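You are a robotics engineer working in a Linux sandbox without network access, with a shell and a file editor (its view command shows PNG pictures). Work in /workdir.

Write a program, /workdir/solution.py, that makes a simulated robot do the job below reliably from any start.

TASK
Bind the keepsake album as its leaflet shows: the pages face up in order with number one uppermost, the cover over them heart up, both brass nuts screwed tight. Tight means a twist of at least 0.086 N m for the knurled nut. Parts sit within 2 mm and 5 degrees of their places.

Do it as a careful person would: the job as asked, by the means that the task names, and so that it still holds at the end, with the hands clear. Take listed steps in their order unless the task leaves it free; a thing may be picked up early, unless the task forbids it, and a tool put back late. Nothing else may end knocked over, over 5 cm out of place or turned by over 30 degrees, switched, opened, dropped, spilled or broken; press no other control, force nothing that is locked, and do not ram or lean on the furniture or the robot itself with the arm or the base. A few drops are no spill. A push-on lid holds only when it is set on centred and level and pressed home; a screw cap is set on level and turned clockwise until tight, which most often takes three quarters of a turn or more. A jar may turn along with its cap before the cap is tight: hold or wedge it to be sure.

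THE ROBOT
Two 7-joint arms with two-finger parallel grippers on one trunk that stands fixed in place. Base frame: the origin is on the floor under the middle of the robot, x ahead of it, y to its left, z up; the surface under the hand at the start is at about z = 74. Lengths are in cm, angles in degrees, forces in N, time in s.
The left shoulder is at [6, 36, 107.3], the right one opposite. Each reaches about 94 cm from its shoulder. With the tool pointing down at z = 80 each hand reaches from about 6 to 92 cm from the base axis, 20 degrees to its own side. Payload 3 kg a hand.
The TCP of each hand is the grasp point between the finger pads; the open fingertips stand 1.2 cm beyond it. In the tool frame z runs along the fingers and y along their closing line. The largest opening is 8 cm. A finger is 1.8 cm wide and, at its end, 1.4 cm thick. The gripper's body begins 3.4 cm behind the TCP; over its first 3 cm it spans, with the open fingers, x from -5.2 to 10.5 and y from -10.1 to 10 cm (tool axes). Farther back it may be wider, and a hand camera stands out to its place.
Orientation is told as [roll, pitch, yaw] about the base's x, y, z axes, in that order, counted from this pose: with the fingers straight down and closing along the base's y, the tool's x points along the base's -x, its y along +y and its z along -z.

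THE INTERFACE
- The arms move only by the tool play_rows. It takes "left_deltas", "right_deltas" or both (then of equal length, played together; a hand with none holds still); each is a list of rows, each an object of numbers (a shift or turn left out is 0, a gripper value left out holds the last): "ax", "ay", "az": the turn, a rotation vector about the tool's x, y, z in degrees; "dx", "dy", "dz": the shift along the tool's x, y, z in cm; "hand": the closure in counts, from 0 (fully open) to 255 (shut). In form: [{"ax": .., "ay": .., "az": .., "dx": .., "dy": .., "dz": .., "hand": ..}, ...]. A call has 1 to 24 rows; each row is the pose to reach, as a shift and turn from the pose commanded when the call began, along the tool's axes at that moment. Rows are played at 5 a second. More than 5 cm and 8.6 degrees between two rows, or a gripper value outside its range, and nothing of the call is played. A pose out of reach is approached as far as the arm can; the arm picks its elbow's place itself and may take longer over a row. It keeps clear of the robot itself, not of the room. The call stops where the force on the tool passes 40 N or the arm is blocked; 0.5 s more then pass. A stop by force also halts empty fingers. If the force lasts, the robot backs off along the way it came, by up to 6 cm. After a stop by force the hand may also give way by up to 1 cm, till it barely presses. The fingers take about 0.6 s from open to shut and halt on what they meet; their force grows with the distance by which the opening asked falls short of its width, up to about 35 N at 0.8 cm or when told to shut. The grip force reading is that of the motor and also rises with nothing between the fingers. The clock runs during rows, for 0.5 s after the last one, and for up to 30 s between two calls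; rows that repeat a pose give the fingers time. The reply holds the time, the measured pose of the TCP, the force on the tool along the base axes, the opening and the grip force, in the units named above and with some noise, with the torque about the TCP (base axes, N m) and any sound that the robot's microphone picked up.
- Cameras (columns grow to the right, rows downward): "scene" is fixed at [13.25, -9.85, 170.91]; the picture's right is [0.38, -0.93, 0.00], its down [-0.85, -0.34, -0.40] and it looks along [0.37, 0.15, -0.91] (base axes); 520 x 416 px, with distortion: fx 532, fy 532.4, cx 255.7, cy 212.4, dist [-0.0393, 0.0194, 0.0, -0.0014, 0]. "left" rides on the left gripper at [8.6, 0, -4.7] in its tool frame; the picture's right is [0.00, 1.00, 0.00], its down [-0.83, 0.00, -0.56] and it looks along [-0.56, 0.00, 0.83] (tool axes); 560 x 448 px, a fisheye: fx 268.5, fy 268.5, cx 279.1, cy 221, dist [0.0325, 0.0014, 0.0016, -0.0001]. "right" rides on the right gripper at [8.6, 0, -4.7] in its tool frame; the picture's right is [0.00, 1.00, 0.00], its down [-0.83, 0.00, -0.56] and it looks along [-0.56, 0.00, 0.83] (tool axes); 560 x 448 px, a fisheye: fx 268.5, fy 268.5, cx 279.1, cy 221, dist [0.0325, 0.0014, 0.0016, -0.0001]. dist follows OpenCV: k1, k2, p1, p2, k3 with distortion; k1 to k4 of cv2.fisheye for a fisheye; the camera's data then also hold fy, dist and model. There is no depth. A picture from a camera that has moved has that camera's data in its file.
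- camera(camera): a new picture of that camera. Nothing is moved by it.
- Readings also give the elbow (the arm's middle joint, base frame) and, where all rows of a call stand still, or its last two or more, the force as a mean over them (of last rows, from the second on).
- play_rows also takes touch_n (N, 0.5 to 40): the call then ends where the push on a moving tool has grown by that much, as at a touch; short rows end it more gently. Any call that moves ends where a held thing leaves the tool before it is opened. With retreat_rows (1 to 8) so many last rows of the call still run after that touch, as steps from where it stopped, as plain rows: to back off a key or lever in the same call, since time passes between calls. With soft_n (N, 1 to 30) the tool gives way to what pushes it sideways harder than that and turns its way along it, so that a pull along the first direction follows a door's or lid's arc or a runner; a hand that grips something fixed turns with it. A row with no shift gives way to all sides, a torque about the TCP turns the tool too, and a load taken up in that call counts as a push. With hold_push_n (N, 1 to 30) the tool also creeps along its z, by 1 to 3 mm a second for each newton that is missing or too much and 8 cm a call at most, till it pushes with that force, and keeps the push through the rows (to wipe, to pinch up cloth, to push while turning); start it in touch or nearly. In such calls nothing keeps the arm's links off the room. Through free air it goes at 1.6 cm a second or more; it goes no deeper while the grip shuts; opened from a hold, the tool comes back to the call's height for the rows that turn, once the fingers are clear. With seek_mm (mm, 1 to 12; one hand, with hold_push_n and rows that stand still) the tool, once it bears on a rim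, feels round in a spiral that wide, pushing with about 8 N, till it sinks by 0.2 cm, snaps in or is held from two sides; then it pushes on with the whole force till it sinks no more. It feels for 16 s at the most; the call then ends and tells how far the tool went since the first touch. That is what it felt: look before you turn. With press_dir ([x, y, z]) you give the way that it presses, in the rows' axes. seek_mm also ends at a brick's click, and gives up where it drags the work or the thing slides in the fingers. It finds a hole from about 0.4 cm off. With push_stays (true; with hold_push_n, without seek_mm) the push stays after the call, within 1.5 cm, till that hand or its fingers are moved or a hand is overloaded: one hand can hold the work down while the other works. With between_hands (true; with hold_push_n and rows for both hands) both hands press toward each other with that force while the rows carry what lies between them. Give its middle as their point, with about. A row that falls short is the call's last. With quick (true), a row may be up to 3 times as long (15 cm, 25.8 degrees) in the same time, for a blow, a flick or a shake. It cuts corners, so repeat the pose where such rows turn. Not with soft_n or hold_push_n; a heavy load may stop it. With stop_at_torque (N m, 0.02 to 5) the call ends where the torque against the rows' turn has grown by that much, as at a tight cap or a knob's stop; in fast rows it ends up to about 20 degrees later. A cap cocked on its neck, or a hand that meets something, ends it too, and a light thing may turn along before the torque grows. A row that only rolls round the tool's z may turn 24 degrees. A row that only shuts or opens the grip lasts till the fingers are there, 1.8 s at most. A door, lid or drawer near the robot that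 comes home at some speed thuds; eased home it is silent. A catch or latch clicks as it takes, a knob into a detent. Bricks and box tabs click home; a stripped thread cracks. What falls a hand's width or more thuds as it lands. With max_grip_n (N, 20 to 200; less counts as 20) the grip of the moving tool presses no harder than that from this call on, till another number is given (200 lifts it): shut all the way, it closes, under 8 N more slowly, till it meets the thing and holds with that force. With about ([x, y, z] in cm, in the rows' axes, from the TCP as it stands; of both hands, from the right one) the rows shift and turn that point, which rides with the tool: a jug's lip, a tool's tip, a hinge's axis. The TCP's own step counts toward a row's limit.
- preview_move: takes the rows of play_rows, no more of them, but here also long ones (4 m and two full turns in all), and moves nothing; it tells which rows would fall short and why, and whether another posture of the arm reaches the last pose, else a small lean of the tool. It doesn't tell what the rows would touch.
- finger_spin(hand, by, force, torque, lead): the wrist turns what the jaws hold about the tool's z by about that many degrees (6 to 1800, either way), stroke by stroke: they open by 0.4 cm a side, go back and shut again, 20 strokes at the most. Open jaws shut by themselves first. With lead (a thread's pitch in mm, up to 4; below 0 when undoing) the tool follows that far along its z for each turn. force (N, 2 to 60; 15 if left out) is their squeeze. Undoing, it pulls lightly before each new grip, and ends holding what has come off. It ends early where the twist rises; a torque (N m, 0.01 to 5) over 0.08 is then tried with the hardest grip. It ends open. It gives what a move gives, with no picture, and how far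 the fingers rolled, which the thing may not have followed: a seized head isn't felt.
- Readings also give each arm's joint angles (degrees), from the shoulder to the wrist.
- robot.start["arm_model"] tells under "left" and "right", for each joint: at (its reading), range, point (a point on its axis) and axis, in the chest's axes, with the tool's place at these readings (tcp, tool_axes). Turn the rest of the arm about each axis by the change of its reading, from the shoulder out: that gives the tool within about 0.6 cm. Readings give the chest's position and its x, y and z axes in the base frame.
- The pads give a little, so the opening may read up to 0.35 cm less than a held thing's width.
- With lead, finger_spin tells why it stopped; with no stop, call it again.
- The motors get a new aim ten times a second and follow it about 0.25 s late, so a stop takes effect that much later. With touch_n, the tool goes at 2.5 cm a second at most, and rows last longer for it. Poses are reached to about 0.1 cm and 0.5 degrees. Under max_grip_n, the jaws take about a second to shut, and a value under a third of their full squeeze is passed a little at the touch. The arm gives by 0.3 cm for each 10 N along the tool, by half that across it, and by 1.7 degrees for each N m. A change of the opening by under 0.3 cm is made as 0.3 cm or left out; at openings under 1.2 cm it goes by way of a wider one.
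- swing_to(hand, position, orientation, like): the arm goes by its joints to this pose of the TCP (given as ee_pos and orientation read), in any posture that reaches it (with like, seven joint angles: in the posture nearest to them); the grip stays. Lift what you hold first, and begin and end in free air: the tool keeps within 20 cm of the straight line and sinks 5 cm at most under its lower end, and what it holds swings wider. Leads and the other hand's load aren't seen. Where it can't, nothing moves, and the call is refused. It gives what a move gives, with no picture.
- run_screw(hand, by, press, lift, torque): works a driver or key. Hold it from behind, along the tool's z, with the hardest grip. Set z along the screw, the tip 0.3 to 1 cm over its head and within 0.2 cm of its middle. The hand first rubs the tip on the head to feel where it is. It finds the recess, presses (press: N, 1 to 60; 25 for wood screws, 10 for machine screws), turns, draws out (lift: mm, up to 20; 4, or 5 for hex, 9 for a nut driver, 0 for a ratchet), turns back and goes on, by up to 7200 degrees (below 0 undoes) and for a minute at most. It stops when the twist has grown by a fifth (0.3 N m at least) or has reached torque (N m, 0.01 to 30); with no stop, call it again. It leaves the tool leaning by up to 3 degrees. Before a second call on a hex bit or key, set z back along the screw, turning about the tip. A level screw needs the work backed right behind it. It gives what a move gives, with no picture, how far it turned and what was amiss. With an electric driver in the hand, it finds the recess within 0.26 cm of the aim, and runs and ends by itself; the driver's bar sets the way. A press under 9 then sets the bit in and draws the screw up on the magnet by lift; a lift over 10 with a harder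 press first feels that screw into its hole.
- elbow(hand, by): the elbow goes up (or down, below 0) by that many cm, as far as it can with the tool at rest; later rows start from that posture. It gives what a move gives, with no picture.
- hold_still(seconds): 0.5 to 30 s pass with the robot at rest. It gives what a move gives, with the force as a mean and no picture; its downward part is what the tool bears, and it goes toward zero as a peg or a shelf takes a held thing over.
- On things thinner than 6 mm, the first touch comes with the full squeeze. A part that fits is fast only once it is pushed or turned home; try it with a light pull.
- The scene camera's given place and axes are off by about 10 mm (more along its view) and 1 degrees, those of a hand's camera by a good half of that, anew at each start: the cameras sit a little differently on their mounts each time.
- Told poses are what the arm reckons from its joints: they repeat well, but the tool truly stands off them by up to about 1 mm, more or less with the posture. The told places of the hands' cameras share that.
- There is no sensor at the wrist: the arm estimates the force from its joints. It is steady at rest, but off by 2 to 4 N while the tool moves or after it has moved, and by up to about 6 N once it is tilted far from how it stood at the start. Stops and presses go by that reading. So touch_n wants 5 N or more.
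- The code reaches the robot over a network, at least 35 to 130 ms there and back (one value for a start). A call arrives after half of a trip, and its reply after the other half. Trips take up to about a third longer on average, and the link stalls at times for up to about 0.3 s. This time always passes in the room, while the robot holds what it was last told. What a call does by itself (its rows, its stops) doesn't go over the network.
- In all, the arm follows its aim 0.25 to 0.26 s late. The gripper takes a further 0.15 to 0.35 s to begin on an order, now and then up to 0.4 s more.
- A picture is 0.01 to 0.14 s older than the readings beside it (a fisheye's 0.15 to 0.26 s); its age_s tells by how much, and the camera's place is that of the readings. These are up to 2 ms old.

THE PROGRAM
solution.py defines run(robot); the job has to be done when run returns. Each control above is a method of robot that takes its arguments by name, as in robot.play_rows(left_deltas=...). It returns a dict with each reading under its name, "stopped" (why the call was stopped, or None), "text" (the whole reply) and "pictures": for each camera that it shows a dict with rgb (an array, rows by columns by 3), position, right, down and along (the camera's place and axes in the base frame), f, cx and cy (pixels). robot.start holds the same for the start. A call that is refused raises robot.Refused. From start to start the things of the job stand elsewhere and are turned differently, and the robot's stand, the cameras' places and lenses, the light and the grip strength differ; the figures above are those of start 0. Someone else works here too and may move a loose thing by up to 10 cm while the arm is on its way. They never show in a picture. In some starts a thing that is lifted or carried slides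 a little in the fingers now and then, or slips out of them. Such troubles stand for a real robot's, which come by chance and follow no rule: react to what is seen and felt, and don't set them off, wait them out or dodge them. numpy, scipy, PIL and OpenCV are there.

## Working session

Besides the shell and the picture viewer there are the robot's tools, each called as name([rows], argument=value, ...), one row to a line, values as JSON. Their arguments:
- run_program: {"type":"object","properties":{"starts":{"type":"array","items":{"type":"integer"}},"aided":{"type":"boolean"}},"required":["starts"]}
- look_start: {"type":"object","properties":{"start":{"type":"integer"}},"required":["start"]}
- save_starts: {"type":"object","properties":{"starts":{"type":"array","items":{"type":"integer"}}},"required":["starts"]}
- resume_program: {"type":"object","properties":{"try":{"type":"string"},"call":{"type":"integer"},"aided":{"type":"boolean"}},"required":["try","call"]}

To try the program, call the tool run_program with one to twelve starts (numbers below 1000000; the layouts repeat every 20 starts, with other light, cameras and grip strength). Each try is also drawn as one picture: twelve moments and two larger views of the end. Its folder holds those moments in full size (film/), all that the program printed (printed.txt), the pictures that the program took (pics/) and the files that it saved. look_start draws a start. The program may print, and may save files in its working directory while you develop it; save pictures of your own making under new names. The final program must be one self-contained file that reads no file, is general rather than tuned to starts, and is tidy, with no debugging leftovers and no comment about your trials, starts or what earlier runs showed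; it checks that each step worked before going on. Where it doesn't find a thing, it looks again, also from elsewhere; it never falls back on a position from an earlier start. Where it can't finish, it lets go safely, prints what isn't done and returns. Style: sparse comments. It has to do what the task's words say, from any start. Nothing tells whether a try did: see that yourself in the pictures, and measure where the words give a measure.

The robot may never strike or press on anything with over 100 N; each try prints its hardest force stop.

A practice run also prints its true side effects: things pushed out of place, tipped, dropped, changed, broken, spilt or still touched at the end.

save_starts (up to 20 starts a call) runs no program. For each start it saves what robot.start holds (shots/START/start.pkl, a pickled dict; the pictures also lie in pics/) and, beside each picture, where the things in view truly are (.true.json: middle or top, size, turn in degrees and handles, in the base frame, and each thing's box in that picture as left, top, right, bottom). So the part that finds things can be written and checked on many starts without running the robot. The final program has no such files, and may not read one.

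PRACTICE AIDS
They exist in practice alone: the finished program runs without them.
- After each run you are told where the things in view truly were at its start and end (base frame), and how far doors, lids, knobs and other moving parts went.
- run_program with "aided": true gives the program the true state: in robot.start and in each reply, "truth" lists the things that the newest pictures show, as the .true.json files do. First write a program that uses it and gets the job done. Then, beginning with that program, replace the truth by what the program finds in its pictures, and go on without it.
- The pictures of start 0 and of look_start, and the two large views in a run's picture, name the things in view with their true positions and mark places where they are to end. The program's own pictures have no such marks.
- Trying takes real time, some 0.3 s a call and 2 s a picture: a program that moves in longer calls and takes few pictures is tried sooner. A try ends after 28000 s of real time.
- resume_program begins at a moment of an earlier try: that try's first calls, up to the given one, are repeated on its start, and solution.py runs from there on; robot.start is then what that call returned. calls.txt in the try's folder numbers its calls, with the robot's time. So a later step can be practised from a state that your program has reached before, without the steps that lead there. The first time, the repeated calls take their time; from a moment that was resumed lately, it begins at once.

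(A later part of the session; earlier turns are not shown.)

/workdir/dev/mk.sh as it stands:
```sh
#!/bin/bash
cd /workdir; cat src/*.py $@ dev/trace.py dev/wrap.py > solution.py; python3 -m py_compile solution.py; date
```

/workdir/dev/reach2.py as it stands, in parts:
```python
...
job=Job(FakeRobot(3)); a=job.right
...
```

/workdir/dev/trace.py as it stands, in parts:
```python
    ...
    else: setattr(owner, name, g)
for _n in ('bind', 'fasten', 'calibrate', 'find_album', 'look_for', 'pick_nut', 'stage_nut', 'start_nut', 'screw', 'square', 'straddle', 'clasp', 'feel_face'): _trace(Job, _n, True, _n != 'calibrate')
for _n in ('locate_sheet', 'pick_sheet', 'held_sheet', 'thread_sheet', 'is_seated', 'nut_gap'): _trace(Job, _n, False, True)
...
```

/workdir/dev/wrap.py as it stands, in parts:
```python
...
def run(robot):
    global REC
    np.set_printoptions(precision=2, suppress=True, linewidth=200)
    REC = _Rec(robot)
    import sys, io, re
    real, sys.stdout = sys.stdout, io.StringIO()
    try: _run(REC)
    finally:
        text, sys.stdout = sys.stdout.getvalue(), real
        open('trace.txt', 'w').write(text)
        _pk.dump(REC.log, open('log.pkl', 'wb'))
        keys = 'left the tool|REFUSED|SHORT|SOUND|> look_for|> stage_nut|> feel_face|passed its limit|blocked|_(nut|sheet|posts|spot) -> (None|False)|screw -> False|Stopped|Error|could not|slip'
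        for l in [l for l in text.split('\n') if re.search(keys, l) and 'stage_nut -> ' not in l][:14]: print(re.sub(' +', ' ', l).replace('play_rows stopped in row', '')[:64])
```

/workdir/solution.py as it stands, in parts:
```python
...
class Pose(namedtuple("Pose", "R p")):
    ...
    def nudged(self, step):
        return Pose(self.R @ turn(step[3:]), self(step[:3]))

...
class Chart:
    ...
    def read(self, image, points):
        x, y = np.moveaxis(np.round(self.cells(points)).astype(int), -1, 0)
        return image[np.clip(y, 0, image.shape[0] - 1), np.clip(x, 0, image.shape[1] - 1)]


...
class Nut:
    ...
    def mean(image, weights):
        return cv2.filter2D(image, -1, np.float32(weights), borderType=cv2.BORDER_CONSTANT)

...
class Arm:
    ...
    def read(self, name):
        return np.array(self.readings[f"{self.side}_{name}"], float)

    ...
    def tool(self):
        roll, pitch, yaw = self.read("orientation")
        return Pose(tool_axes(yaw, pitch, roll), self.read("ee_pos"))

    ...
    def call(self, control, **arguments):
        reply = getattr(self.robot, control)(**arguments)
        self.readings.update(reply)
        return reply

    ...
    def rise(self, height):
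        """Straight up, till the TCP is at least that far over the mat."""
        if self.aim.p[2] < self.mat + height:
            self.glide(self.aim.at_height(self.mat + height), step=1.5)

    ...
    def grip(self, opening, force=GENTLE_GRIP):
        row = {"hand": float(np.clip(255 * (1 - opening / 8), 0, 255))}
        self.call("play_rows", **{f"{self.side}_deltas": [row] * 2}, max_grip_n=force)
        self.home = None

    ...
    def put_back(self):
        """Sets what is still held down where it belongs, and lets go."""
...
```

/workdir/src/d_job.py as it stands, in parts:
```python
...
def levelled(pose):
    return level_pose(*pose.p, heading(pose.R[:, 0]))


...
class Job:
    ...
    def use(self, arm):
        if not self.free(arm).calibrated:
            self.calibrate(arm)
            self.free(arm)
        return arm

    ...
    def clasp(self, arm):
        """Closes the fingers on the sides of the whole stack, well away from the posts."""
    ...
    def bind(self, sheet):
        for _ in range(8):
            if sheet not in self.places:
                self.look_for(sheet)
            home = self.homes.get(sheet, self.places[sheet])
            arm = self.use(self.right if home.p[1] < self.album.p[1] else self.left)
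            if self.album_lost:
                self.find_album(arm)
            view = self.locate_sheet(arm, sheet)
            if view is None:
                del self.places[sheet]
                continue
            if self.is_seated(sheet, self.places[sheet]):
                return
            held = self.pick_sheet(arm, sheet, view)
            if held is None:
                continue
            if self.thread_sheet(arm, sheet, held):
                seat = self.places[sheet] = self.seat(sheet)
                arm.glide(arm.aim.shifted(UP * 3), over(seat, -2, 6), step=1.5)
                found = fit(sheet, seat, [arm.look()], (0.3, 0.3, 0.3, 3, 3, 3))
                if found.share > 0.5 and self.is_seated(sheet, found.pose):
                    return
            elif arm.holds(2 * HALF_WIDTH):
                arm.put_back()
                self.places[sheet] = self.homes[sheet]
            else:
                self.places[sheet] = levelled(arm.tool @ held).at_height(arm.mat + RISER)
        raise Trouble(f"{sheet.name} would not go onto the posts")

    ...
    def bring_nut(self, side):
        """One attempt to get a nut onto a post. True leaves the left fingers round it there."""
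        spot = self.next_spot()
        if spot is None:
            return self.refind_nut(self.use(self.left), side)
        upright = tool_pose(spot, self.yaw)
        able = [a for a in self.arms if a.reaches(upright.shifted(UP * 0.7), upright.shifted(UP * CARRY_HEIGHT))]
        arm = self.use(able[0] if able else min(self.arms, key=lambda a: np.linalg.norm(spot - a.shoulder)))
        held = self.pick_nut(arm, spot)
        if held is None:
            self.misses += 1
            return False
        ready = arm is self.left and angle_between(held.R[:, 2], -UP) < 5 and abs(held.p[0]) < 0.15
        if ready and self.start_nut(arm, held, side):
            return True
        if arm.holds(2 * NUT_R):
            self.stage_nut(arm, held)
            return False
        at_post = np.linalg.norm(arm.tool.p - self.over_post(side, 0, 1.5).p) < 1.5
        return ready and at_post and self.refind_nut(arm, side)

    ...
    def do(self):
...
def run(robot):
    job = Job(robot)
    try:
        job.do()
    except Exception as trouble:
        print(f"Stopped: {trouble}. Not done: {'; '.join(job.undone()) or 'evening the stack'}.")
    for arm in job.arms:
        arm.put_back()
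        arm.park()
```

```bash
cd /workdir && cat runs/011_start17/printed.txt | cut -c1-330; echo; cat runs/010_start17/printed.txt | cut -c1-250 | head -30
```

```text
start w 3.2 [] False nuts [67.0, -161.0] sheets [-91.0, -91.0, -92.0, -92.0, -92.0, -90.0]
side 1 tq 0.050 w 2.77 ['fingers rolled: 1.0', 'strokes: 2'] True nuts [68.0, -160.0] sheets [-90.0, -91.0, -91.0, -91.0, -91.0, -90.0]
side 1 tq 0.079 w 2.77 ['fingers rolled: 2.0', 'strokes: 2'] True nuts [69.0, -160.0] sheets [-90.0, -91.0, -91.0, -91.0, -91.0, -90.0]
side 1 tq 0.100 w 2.77 ['fingers rolled: 2.0', 'strokes: 2'] True nuts [67.0, -160.0] sheets [-90.0, -91.0, -91.0, -91.0, -91.0, -90.0]
side 1 tq 0.120 w 2.66 ['fingers rolled: 2.0', 'strokes: 2'] True nuts [66.0, -160.0] sheets [-90.0, -91.0, -91.0, -91.0, -91.0, -90.0]
side 1 tq 0.160 w 2.7 ['fingers rolled: 40.0', 'strokes: 1'] False nuts [59.0, -161.0] sheets [-91.0, -92.0, -92.0, -92.0, -92.0, -90.0]
side -1 tq 0.050 w 2.66 ['fingers rolled: 1.0', 'strokes: 2'] True nuts [59.0, -158.0] sheets [-90.0, -91.0, -91.0, -91.0, -91.0, -90.0]
side -1 tq 0.079 w 2.77 ['fingers rolled: 2.0', 'strokes: 2'] True nuts [59.0, -156.0] sheets [-90.0, -91.0, -91.0, -92.0, -92.0, -90.0]
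side -1 tq 0.100 w 2.77 ['fingers rolled: 2.0', 'strokes: 2'] True nuts [59.0, -158.0] sheets [-90.0, -91.0, -91.0, -91.0, -92.0, -90.0]
side -1 tq 0.120 w 2.7 ['fingers rolled: 2.0', 'strokes: 2'] True nuts [59.0, -159.0] sheets [-90.0, -91.0, -91.0, -91.0, -92.0, -90.0]
side -1 tq 0.160 w 2.7 ['fingers rolled: 2.0', 'strokes: 2'] True nuts [59.0, -165.0] sheets [-91.0, -91.0, -91.0, -92.0, -92.0, -90.0]
down w 7.42 [] False nuts [59.0, -165.0] sheets [-91.0, -91.0, -91.0, -92.0, -92.0, -90.0]
hard w 5.58 [] False nuts [59.0, -165.0] sheets [-90.0, -90.0, -90.0, -90.0, -91.0, -90.0]
side 1 tq 0.079 w 2.81 ['fingers rolled: 1.0', 'strokes: 2'] True nuts [60.0, -164.0] sheets [-90.0, -90.0, -90.0, -90.0, -90.0, -90.0]
side 1 tq 0.120 w 2.81 ['fingers rolled: 2.0', 'strokes: 2'] True nuts [60.0, -164.0] sheets [-89.0, -90.0, -90.0, -90.0, -90.0, -90.0]
side 1 tq 0.160 w 2.74 ['fingers rolled: 40.0', 'strokes: 1'] False nuts [59.0, -165.0] sheets [-90.0, -90.0, -90.0, -90.0, -91.0, -90.0]
side -1 tq 0.079 w 2.77 ['fingers rolled: 1.0', 'strokes: 2'] True nuts [59.0, -165.0] sheets [-90.0, -90.0, -90.0, -90.0, -90.0, -90.0]
side -1 tq 0.120 w 2.77 ['fingers rolled: 2.0', 'strokes: 2'] True nuts [60.0, -164.0] sheets [-89.0, -89.0, -89.0, -89.0, -90.0, -90.0]
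side -1 tq 0.160 w 2.7 ['fingers rolled: 40.0', 'strokes: 2'] False nuts [59.0, -167.0] sheets [-90.0, -90.0, -90.0, -90.0, -91.0, -90.0]
[(0, 0.2), (2, 0.32), (4, 0.25), (6, 0.31), (9, 0.24), (12, 0.25), (16, 0.18), (22, 0.1), (30, 0.2)]
curve w 1.69 [] False nuts [52.0, -167.0] sheets [-90.0, -90.0, -90.0, -90.0, -91.0, -91.0]
[(0, 0.23), (2, 0.32), (4, 0.25), (6, 0.19), (9, 0.23), (12, 0.37), (16, 0.29), (22, 0.17), (30, 0.29)]
curve w 1.69 [] False nuts [52.0, -174.0] sheets [-90.0, -90.0, -90.0, -91.0, -91.0, -91.0]

above p [50.24  1.43 80.89] w 7.42 gf 0.1 F [-0.2, 1.8, 1.1] our[50.1, 4.4]/-91.0 ree[50.0, 4.4]/-91.0 two[50.0, 4.4]/-92.0 one[50.0, 4.4]/-92.0 ver[50.0, 4.4]/-92.0 sts[50.2, 4.4]/-90.0
down p [50.25  1.37 76.43] w 7.42 gf 0.0 F [2.0, 1.5, 2.5] our[50.1, 4.4]/-91.0 ree[50.0, 4.4]/-91.0 two[50.0, 4.4]/-92.0 one[50.0, 4.4]/-92.0 ver[50.0, 4.4]/-92.0 sts[50.2, 4.4]/-90.0
shut p [50.13  1.33 76.45] w 5.8 gf 16.9 F [-3.5, 0.7, 0.6] our[50.1, 4.4]/-90.0 ree[50.1, 4.4]/-91.0 two[50.1, 4.4]/-91.0 one[50.1, 4.4]/-91.0 ver[50.1, 4.4]/-91.0 sts[50.3, 4.4]/-90.0
wait p [50.14  1.33 76.43] w 5.76 gf 16.5 F [-1.8, 2.4, 0.5] our[50.1, 4.4]/-90.0 ree[50.1, 4.4]/-91.0 two[50.1, 4.4]/-91.0 one[50.1, 4.4]/-91.0 ver[50.1, 4.4]/-91.0 sts[50.3, 4.4]/-90.0
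open p [50.23  1.34 76.45] w 7.38 gf 0.1 F [0.2, 0.6, 0.4] our[50.1, 4.4]/-91.0 ree[50.1, 4.4]/-91.0 two[50.1, 4.4]/-91.0 one[50.0, 4.4]/-92.0 ver[50.1, 4.4]/-92.0 sts[50.2, 4.4]/-90.0
shut p [50.14  1.35 76.44] w 5.72 gf 17.2 F [-3.0, 1.7, 0.4] our[50.2, 4.4]/-90.0 ree[50.1, 4.4]/-91.0 two[50.2, 4.5]/-91.0 one[50.1, 4.4]/-91.0 ver[50.2, 4.4]/-91.0 sts[50.3, 4.4]/-90.0
open p [50.25  1.37 76.45] w 7.42 gf 0.1 F [0.6, 0.8, 0.1] our[50.1, 4.4]/-91.0 ree[50.1, 4.4]/-91.0 two[50.1, 4.4]/-91.0 one[50.1, 4.4]/-91.0 ver[50.1, 4.4]/-91.0 sts[50.2, 4.4]/-90.0
hard p [50.18  1.34 76.46] w 5.58 gf 30.5 F [-0.8, 1.4, 0.7] our[50.2, 4.4]/-90.0 ree[50.2, 4.4]/-90.0 two[50.2, 4.5]/-90.0 one[50.2, 4.4]/-90.0 ver[50.2, 4.4]/-90.0 sts[50.2, 4.4]/-90.0
open p [50.25  1.32 76.46] w 7.38 gf 0.0 F [-0.3, 1.5, 1.6] our[50.2, 4.4]/-90.0 ree[50.2, 4.4]/-90.0 two[50.3, 4.5]/-90.0 one[50.2, 4.5]/-90.0 ver[50.3, 4.4]/-90.0 sts[50.3, 4.5]/-90.0
shut above back p [50.22  1.35 76.77] w 5.58 gf 18.5 F [1.3, 1.2, 0.2] our[50.2, 4.4]/-90.0 ree[50.2, 4.4]/-90.0 two[50.2, 4.5]/-90.0 one[50.2, 4.5]/-90.0 ver[50.3, 4.4]/-90.0 sts[50.3, 4.4]/-90.0
open p [50.22  1.35 76.77] w 7.38 gf 0.0 F [0.7, 1.2, 0.3] our[50.2, 4.4]/-90.0 ree[50.2, 4.4]/-90.0 two[50.2, 4.5]/-90.0 one[50.2, 4.5]/-90.0 ver[50.3, 4.4]/-90.0 sts[50.2, 4.4]/-90.0
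shut deep p [50.23  1.34 76.38] w 5.58 gf 18.1 F [0.5, 2.3, 0.4] our[50.2, 4.4]/-90.0 ree[50.2, 4.4]/-90.0 two[50.2, 4.5]/-90.0 one[50.2, 4.5]/-90.0 ver[50.3, 4.4]/-90.0 sts[50.3, 4.4]/-90.0
open p [50.23  1.34 76.38] w 7.38 gf 0.0 F [0.6, 2.3, 0.3] our[50.2, 4.4]/-90.0 ree[50.3, 4.4]/-90.0 two[50.3, 4.5]/-90.0 one[50.3, 4.5]/-90.0 ver[50.3, 4.4]/-90.0 sts[50.3, 4.4]/-90.0
```

```bash
cd /workdir && cat src/*.py > solution.py && python3 -m py_compile solution.py && (python3 -m pyflakes solution.py 2>&1 | head); grep -n "truth\|open(" solution.py
```

```text
python3.13: No module named pyflakes
```

run_program(starts=[100,101,102,103,104,105,106,107,108,109,110,111])

```text
start 100: the program ran to its end; ended at 601 s after 276 calls; force stops 0; side effects: none; picture: runs/013_start100/film.png
truly, at the start (base frame, cm): page four middle [62.7, -30.6, 76.1], turned -90.0 degrees; page three middle [52.7, 19.4, 76.1], turned -90.0 degrees; page two middle [62.7, 19.4, 76.1], turned -90.0 degrees; page one middle [52.7, -30.6, 76.1], turned -90.0 degrees; front cover middle [42.7, 19.4, 76.1], turned -90.0 degrees; knurled nut middle [35.0, -0.5, 75.5], turned -69.0 degrees; knurled nut middle [44.8, -3.4, 75.5], turned -28.0 degrees; cardboard base middle [71.0, 42.4, 74.5], turned 90.0 degrees; back cover with posts middle [55.2, -5.6, 76.3], turned -90.0 degrees; keepsake album project board middle [51.2, -5.6, 74.9], turned -90.0 degrees; keepsake album leaflet middle [82.7, -8.1, 87.3], turned -94.0 degrees
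truly, at the end (base frame, cm): page four middle [55.1, -5.5, 75.6], turned -91.0 degrees; page three middle [55.1, -5.6, 75.9], turned -91.0 degrees; page two middle [55.1, -5.6, 76.2], turned -91.0 degrees; page one middle [55.1, -5.6, 76.6], turned -91.0 degrees; front cover middle [55.1, -5.6, 76.9], turned -91.0 degrees; knurled nut middle [57.1, 0.2, 77.8], turned 24.0 degrees; knurled nut middle [53.3, 0.3, 77.8], turned 68.0 degrees

start 101: the program ran to its end; ended at 604 s after 285 calls; force stops 0; side effects: none; picture: runs/013_start101/film.png
truly, at the start (base frame, cm): page four middle [57.7, -20.6, 76.1], turned -90.0 degrees; page three middle [47.7, 29.4, 76.1], turned -90.0 degrees; page two middle [57.7, 29.4, 76.1], turned -90.0 degrees; page one middle [47.7, -20.6, 76.1], turned -90.0 degrees; front cover middle [37.7, 29.4, 76.1], turned -90.0 degrees; knurled nut middle [52.3, -8.5, 75.5], turned -155.0 degrees; back cover with posts middle [50.2, 4.4, 76.3], turned -90.0 degrees; keepsake album leaflet middle [78.4, 3.2, 87.3], turned -97.0 degrees; keepsake album project board middle [46.2, 4.4, 74.9], turned -90.0 degrees; cardboard base middle [72.7, 50.7, 74.5], turned 84.0 degrees
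truly, at the end (base frame, cm): page four middle [50.2, 4.4, 75.6], turned -90.0 degrees; page three middle [50.1, 4.4, 75.9], turned -90.0 degrees; page two middle [50.2, 4.4, 76.2], turned -90.0 degrees; page one middle [50.2, 4.4, 76.6], turned -90.0 degrees; front cover middle [50.2, 4.5, 76.9], turned -90.0 degrees; knurled nut middle [48.3, 10.3, 77.8], turned -55.0 degrees; knurled nut middle [52.1, 10.2, 77.8], turned 108.0 degrees

start 102: the program ran to its end; ended at 627 s after 285 calls; force stops 0; side effects: none; picture: runs/013_start102/film.png
truly, at the start (base frame, cm): page four middle [57.7, -20.6, 76.1], turned -90.0 degrees; page three middle [47.7, 29.4, 76.1], turned -90.0 degrees; page two middle [57.7, 29.4, 76.1], turned -90.0 degrees; page one middle [47.7, -20.6, 76.1], turned -90.0 degrees; front cover middle [37.7, 29.4, 76.1], turned -90.0 degrees; knurled nut middle [60.3, 4.6, 75.5], turned -167.0 degrees; knurled nut middle [44.0, 9.4, 75.5], turned 101.0 degrees; cardboard base middle [55.9, 54.9, 74.5], turned 102.0 degrees; back cover with posts middle [50.2, 4.4, 76.3], turned -90.0 degrees; keepsake album project board middle [46.2, 4.4, 74.9], turned -90.0 degrees; keepsake album leaflet middle [77.3, 10.7, 87.3], turned -91.0 degrees
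truly, at the end (base frame, cm): page four middle [50.2, 4.4, 75.6], turned -90.0 degrees; page three middle [50.2, 4.4, 75.9], turned -90.0 degrees; page two middle [50.2, 4.4, 76.2], turned -90.0 degrees; page one middle [50.2, 4.4, 76.6], turned -90.0 degrees; front cover middle [50.2, 4.5, 76.9], turned -90.0 degrees; knurled nut middle [48.3, 10.2, 77.8], turned -73.0 degrees; knurled nut middle [52.1, 10.2, 77.8], turned -164.0 degrees

start 103: the program ran to its end; ended at 639 s after 309 calls; force stops 0; side effects: none; picture: runs/013_start103/film.png
truly, at the start (base frame, cm): page four middle [62.7, -30.6, 76.1], turned -90.0 degrees; page three middle [52.7, 19.4, 76.1], turned -90.0 degrees; page two middle [62.7, 19.4, 76.1], turned -90.0 degrees; page one middle [52.7, -30.6, 76.1], turned -90.0 degrees; front cover middle [42.7, 19.4, 76.1], turned -90.0 degrees; knurled nut middle [41.3, -7.2, 75.5], turned -17.0 degrees; knurled nut middle [36.1, -36.0, 75.5], turned 135.0 degrees; back cover with posts middle [55.2, -5.6, 76.3], turned -90.0 degrees; keepsake album project board middle [51.2, -5.6, 74.9], turned -90.0 degrees; keepsake album leaflet middle [82.2, -10.3, 87.3], turned -87.0 degrees
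truly, at the end (base frame, cm): page four middle [55.1, -5.6, 75.6], turned -90.0 degrees; page three middle [55.1, -5.6, 75.9], turned -90.0 degrees; page two middle [55.1, -5.6, 76.2], turned -90.0 degrees; page one middle [55.1, -5.6, 76.6], turned -90.0 degrees; front cover middle [55.1, -5.6, 76.9], turned -90.0 degrees; knurled nut middle [57.1, 0.2, 77.8], turned 75.0 degrees; knurled nut middle [53.3, 0.2, 77.8], turned -124.0 degrees

start 104: the program ran to its end; ended at 718 s after 356 calls; force stops 0; side effects: none; picture: runs/013_start104/film.png
truly, at the start (base frame, cm): page four middle [57.7, -25.6, 76.1], turned -90.0 degrees; page three middle [47.7, 24.4, 76.1], turned -90.0 degrees; page two middle [57.7, 24.4, 76.1], turned -90.0 degrees; page one middle [47.7, -25.6, 76.1], turned -90.0 degrees; front cover middle [37.7, 24.4, 76.1], turned -90.0 degrees; knurled nut middle [35.0, -26.1, 75.5], turned 33.0 degrees; knurled nut middle [60.4, -15.3, 75.5], turned -40.0 degrees; keepsake album leaflet middle [78.7, 3.7, 87.3], turned -92.0 degrees; back cover with posts middle [50.2, -0.6, 76.3], turned -90.0 degrees; keepsake album project board middle [46.2, -0.6, 74.9], turned -90.0 degrees; cardboard base middle [69.4, 49.9, 74.5], turned 94.0 degrees
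truly, at the end (base frame, cm): page four middle [50.2, -0.6, 75.6], turned -90.0 degrees; page three middle [50.2, -0.6, 75.9], turned -90.0 degrees; page two middle [50.2, -0.6, 76.2], turned -90.0 degrees; page one middle [50.2, -0.6, 76.6], turned -90.0 degrees; front cover middle [50.2, -0.5, 76.9], turned -90.0 degrees; knurled nut middle [48.3, 5.2, 77.8], turned 127.0 degrees; knurled nut middle [52.1, 5.2, 77.8], turned 64.0 degrees

start 105: the program ran to its end; ended at 644 s after 317 calls; force stops 0; side effects: none; picture: runs/013_start105/film.png
truly, at the start (base frame, cm): page four middle [57.7, -30.6, 76.1], turned -90.0 degrees; page three middle [47.7, 19.4, 76.1], turned -90.0 degrees; page two middle [57.7, 19.4, 76.1], turned -90.0 degrees; page one middle [47.7, -30.6, 76.1], turned -90.0 degrees; front cover middle [37.7, 19.4, 76.1], turned -90.0 degrees; knurled nut middle [38.7, -12.6, 75.5], turned -30.0 degrees; knurled nut middle [30.8, -11.7, 75.5], turned -74.0 degrees; keepsake album leaflet middle [75.7, 0.3, 87.3], turned -90.0 degrees; back cover with posts middle [50.2, -5.6, 76.3], turned -90.0 degrees; keepsake album project board middle [46.2, -5.6, 74.9], turned -90.0 degrees; cardboard base middle [52.4, 42.8, 74.5], turned 103.0 degrees
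truly, at the end (base frame, cm): page four middle [50.2, -5.7, 75.6], turned -90.0 degrees; page three middle [50.2, -5.7, 75.9], turned -90.0 degrees; page two middle [50.2, -5.7, 76.2], turned -90.0 degrees; page one middle [50.2, -5.6, 76.6], turned -90.0 degrees; front cover middle [50.2, -5.7, 76.9], turned -91.0 degrees; knurled nut middle [48.3, 0.2, 77.8], turned 70.0 degrees; knurled nut middle [52.1, 0.2, 77.8], turned 20.0 degrees

start 106: the program ran to its end; ended at 632 s after 298 calls; force stops 0; side effects: none; picture: runs/013_start106/film.png
truly, at the start (base frame, cm): page four middle [57.7, -30.6, 76.1], turned -90.0 degrees; page three middle [47.7, 19.4, 76.1], turned -90.0 degrees; page two middle [57.7, 19.4, 76.1], turned -90.0 degrees; page one middle [47.7, -30.6, 76.1], turned -90.0 degrees; front cover middle [37.7, 19.4, 76.1], turned -90.0 degrees; knurled nut middle [37.8, -17.5, 75.5], turned 127.0 degrees; knurled nut middle [28.1, -25.0, 74.9], turned 89.0 degrees; back cover with posts middle [50.2, -5.6, 76.3], turned -90.0 degrees; keepsake album project board middle [46.2, -5.6, 74.9], turned -90.0 degrees; keepsake album leaflet middle [75.8, -8.6, 87.3], turned -91.0 degrees; cardboard base middle [63.6, 43.9, 74.5], turned 102.0 degrees
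truly, at the end (base frame, cm): page four middle [50.2, -5.7, 75.6], turned -91.0 degrees; page three middle [50.2, -5.6, 75.9], turned -91.0 degrees; page two middle [50.2, -5.6, 76.2], turned -91.0 degrees; page one middle [50.2, -5.7, 76.6], turned -91.0 degrees; front cover middle [50.2, -5.6, 76.9], turned -90.0 degrees; knurled nut middle [48.3, 0.2, 77.8], turned -134.0 degrees; knurled nut middle [52.1, 0.2, 77.8], turned 74.0 degrees

start 107: the program ran to its end; ended at 609 s after 278 calls; force stops 0; side effects: none; picture: runs/013_start107/film.png
truly, at the start (base frame, cm): page four middle [57.7, -30.6, 76.1], turned -90.0 degrees; page three middle [47.7, 19.4, 76.1], turned -90.0 degrees; page two middle [57.7, 19.4, 76.1], turned -90.0 degrees; page one middle [47.7, -30.6, 76.1], turned -90.0 degrees; front cover middle [37.7, 19.4, 76.1], turned -90.0 degrees; knurled nut middle [55.5, -10.9, 75.5], turned 77.0 degrees; knurled nut middle [29.5, -23.1, 75.5], turned 162.0 degrees; keepsake album leaflet middle [77.2, -7.0, 87.3], turned -94.0 degrees; cardboard base middle [70.4, 44.5, 74.5], turned 105.0 degrees; back cover with posts middle [50.2, -5.6, 76.3], turned -90.0 degrees; keepsake album project board middle [46.2, -5.6, 74.9], turned -90.0 degrees
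truly, at the end (base frame, cm): page four middle [50.2, -5.5, 75.6], turned -90.0 degrees; page three middle [50.2, -5.6, 75.9], turned -90.0 degrees; page two middle [50.2, -5.6, 76.2], turned -90.0 degrees; page one middle [50.2, -5.6, 76.6], turned -90.0 degrees; front cover middle [50.2, -5.6, 76.9], turned -90.0 degrees; knurled nut middle [48.3, 0.2, 77.8], turned 174.0 degrees; knurled nut middle [52.1, 0.2, 77.8], turned -102.0 degrees

start 108: the program ran to its end; ended at 611 s after 278 calls; force stops 0; side effects: none; picture: runs/013_start108/film.png
truly, at the start (base frame, cm): page four middle [57.7, -20.6, 76.1], turned -90.0 degrees; page three middle [47.7, 29.4, 76.1], turned -90.0 degrees; page two middle [57.7, 29.4, 76.1], turned -90.0 degrees; page one middle [47.7, -20.6, 76.1], turned -90.0 degrees; front cover middle [37.7, 29.4, 76.1], turned -90.0 degrees; knurled nut middle [42.5, -5.8, 75.5], turned 26.0 degrees; knurled nut middle [33.5, -1.8, 75.5], turned -172.0 degrees; keepsake album leaflet middle [76.5, 1.8, 87.3], turned -86.0 degrees; back cover with posts middle [50.2, 4.4, 76.3], turned -90.0 degrees; keepsake album project board middle [46.2, 4.4, 74.9], turned -90.0 degrees; cardboard base middle [66.0, 53.6, 74.5], turned 82.0 degrees
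truly, at the end (base frame, cm): page four middle [50.2, 4.5, 75.6], turned -90.0 degrees; page three middle [50.2, 4.5, 75.9], turned -90.0 degrees; page two middle [50.2, 4.5, 76.2], turned -90.0 degrees; page one middle [50.2, 4.5, 76.6], turned -90.0 degrees; front cover middle [50.2, 4.5, 76.9], turned -90.0 degrees; knurled nut middle [48.3, 10.3, 77.8], turned 118.0 degrees; knurled nut middle [52.1, 10.3, 77.8], turned -75.0 degrees

start 109: the program ran to its end; ended at 630 s after 307 calls; force stops 0; side effects: none; picture: runs/013_start109/film.png
truly, at the start (base frame, cm): page four middle [57.7, -20.6, 76.1], turned -90.0 degrees; page three middle [47.7, 29.4, 76.1], turned -90.0 degrees; page two middle [57.7, 29.4, 76.1], turned -90.0 degrees; page one middle [47.7, -20.6, 76.1], turned -90.0 degrees; front cover middle [37.7, 29.4, 76.1], turned -90.0 degrees; knurled nut middle [41.4, -26.7, 75.5], turned -171.0 degrees; knurled nut middle [50.8, -10.4, 75.5], turned -85.0 degrees; keepsake album leaflet middle [79.6, 2.1, 87.3], turned -102.0 degrees; back cover with posts middle [50.2, 4.4, 76.3], turned -90.0 degrees; keepsake album project board middle [46.2, 4.4, 74.9], turned -90.0 degrees; cardboard base middle [65.5, 51.4, 74.5], turned 82.0 degrees
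truly, at the end (base frame, cm): page four middle [50.2, 4.4, 75.6], turned -90.0 degrees; page three middle [50.2, 4.4, 75.9], turned -90.0 degrees; page two middle [50.2, 4.3, 76.2], turned -90.0 degrees; page one middle [50.2, 4.4, 76.6], turned -90.0 degrees; front cover middle [50.2, 4.4, 76.9], turned -90.0 degrees; knurled nut middle [52.1, 10.2, 77.8], turned -53.0 degrees; knurled nut middle [48.3, 10.2, 77.8], turned -4.0 degrees

start 110: the program ran to its end; ended at 622 s after 275 calls; force stops 0; side effects: none; picture: runs/013_start110/film.png
truly, at the start (base frame, cm): page four middle [62.7, -25.6, 76.1], turned -90.0 degrees; page three middle [52.7, 24.4, 76.1], turned -90.0 degrees; page two middle [62.7, 24.4, 76.1], turned -90.0 degrees; page one middle [52.7, -25.6, 76.1], turned -90.0 degrees; front cover middle [42.7, 24.4, 76.1], turned -90.0 degrees; knurled nut middle [40.5, 3.2, 75.5], turned -115.0 degrees; knurled nut middle [38.5, -27.1, 75.5], turned -23.0 degrees; keepsake album leaflet middle [82.8, -9.6, 87.3], turned -87.0 degrees; cardboard base middle [72.4, 47.9, 74.5], turned 72.0 degrees; back cover with posts middle [55.2, -0.6, 76.3], turned -90.0 degrees; keepsake album project board middle [51.2, -0.6, 74.9], turned -90.0 degrees
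truly, at the end (base frame, cm): page four middle [55.2, -0.5, 75.6], turned -90.0 degrees; page three middle [55.3, -0.6, 75.9], turned -90.0 degrees; page two middle [55.3, -0.6, 76.2], turned -90.0 degrees; page one middle [55.2, -0.6, 76.6], turned -90.0 degrees; front cover middle [55.3, -0.6, 76.9], turned -90.0 degrees; knurled nut middle [53.3, 5.2, 77.8], turned -25.0 degrees; knurled nut middle [57.1, 5.2, 77.8], turned 66.0 degrees

start 111: the program ran to its end; ended at 730 s after 372 calls; force stops 0; side effects: none; picture: runs/013_start111/film.png
truly, at the start (base frame, cm): page four middle [62.7, -30.6, 76.1], turned -90.0 degrees; page three middle [52.7, 19.4, 76.1], turned -90.0 degrees; page two middle [62.7, 19.4, 76.1], turned -90.0 degrees; page one middle [52.7, -30.6, 76.1], turned -90.0 degrees; front cover middle [42.7, 19.4, 76.1], turned -90.0 degrees; knurled nut middle [30.9, 3.0, 74.6], turned 43.0 degrees; knurled nut middle [35.7, -5.3, 75.5], turned -157.0 degrees; keepsake album leaflet middle [82.7, -12.2, 87.3], turned -86.0 degrees; cardboard base middle [70.9, 43.8, 74.5], turned 84.0 degrees; back cover with posts middle [55.2, -5.6, 76.3], turned -90.0 degrees; keepsake album project board middle [51.2, -5.6, 74.9], turned -90.0 degrees
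truly, at the end (base frame, cm): page four middle [55.2, -5.6, 75.6], turned -90.0 degrees; page three middle [55.1, -5.6, 75.9], turned -90.0 degrees; page two middle [55.2, -5.6, 76.2], turned -90.0 degrees; page one middle [55.2, -5.6, 76.6], turned -90.0 degrees; front cover middle [55.1, -5.6, 76.9], turned -89.0 degrees; knurled nut middle [57.0, 0.2, 77.8], turned 163.0 degrees; knurled nut middle [53.2, 0.2, 77.8], turned -59.0 degrees
```

View /workdir/runs/013_start104/film.png

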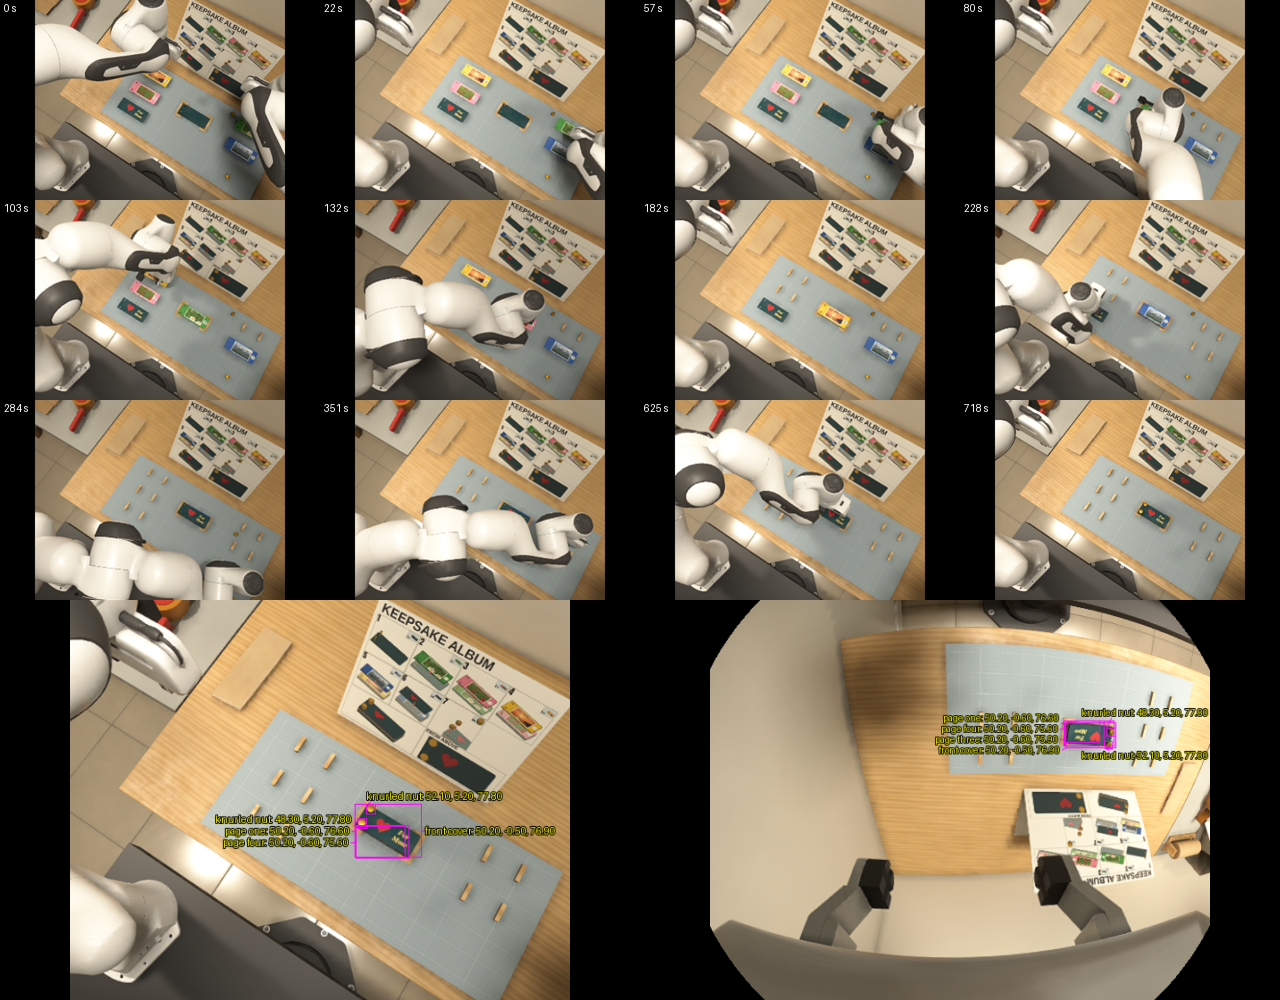

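```bash
cd /workdir && wc -c runs/013*/printed.txt | tail -14; ls runs/013_start104 runs/013_start104/pics | head -20; tail -5 runs/013_start104/calls.txt; du -sh runs; df -h /workdir | tail -1
```

```text
0 runs/013_start100/printed.txt
0 runs/013_start101/printed.txt
0 runs/013_start102/printed.txt
0 runs/013_start103/printed.txt
0 runs/013_start104/printed.txt
0 runs/013_start105/printed.txt
0 runs/013_start106/printed.txt
0 runs/013_start107/printed.txt
0 runs/013_start108/printed.txt
0 runs/013_start109/printed.txt
0 runs/013_start110/printed.txt
0 runs/013_start111/printed.txt
0 total
runs/013_start104:
calls.txt
film
film.png
pics
printed.txt
solution.py

runs/013_start104/pics:
000_left.json
000_left.png
000_right.json
000_right.png
000_scene.json
000_scene.png
005_left.json
005_left.png
010_right.json
010_right.png
015_right.json
352 709.8 s play_rows
353 712.1 s play_rows
354 713.6 s play_rows
355 715.6 s play_rows
356 718.3 s swing_to
2.5G	runs
/dev/vda        252G  3.9G   78G   5% /
```

```bash
cd /workdir && cp solution.py dev/solution_013.py && python3 - <<'E'
p='src/d_job.py'; s=open(p).read()
def rep(a,b,n=1):
    global s
    assert s.count(a)==n,(s.count(a),a)
    s=s.replace(a,b)
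rep('''            else:
                self.places[sheet] = levelled(arm.tool''','''            else:
                print(f"The fingers have lost {sheet.name}; looking for it.")
                self.places[sheet] = levelled(arm.tool''')
rep('''        at_post = np.linalg''','''        print("The fingers have lost a nut; looking for it.")
        at_post = np.linalg''')
rep('''        job.do()
''','''        job.do()
        print("The album is bound.")
''')
open(p,'w').write(s)
E
cat > dev/chaos.py <<'E'


# ---- dev chaos: lets go of things at random, to practise recovery
import random as _rnd
_C = {'n': 0, 'rng': None, 'busy': False, 'moved': False}
_play0 = Arm.play
def _play(s, poses, **o):
    if _C['rng'] is None: _C['rng'] = _rnd.Random(float(s.robot.start['left_ee_pos'][0]) + float(s.robot.start['pictures']['left']['rgb'].mean()) + SALT)
    r = _C['rng']
    p = 0.10 if s.opening > 4 else 0.22
    if s.home is not None and s.opening > 1 and not _C['busy'] and _C['n'] < (4 if s.opening > 4 else 7) and r.random() < p:
        _C['n'] += 1
        k = r.randrange(len(poses)); _play0(s, poses[:k + 1], **o)
        home = s.home; s.grip(s.opening + 0.7); s.call('hold_still', seconds=0.5); s.grip(0); s.home = home
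        print('  CHAOS drop at', s.tool.p, 'w', s.opening)
        return False
    return _play0(s, poses, **o)
Arm.play = _play
_bind0 = Job.bind
def _bind(s, sheet):
    _bind0(s, sheet)
    r = _C['rng']
    if not _C['moved'] and r.random() < 0.06:
        _C['moved'] = _C['busy'] = True
        s.stack.append(sheet); arm = s.use(s.left)
        if s.clasp(arm):
            d = [r.uniform(-1, 1) * r.choice((0.6, 4)), r.uniform(-1, 1) * r.choice((0.6, 4)), 0, 0, 0, r.uniform(-8, 8)]
            arm.home = arm.aim.nudged(d); arm.put_back(); arm.rise(9); print('  CHAOS album moved', np.round(d, 1))
        s.stack.pop(); _C['busy'] = False
Job.bind = _bind
SALT = 0
E
sed -i "s/keys = 'left the tool|/keys = 'CHAOS album|left the tool|/; s/|> stage_nut|> feel_face|/|/; s/_(nut|sheet|posts|spot) -> (None|False)|//; s/\[:14\]/[:8]/" dev/wrap.py; sed -i "s/'clasp', 'feel_face')/'clasp', 'feel_face', 'reseat')/" dev/trace.py; grep -n keys dev/wrap.py; dev/mk.sh dev/chaos.py
```

```text
38:        keys = 'CHAOS album|left the tool|REFUSED|SHORT|SOUND|> look_for|passed its limit|blocked|screw -> False|Stopped|Error|could not|slip'
39:        for l in [l for l in text.split('\n') if re.search(keys, l) and 'stage_nut -> ' not in l][:8]: print(re.sub(' +', ' ', l).replace('play_rows stopped in row', '')[:64])
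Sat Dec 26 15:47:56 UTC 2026
```

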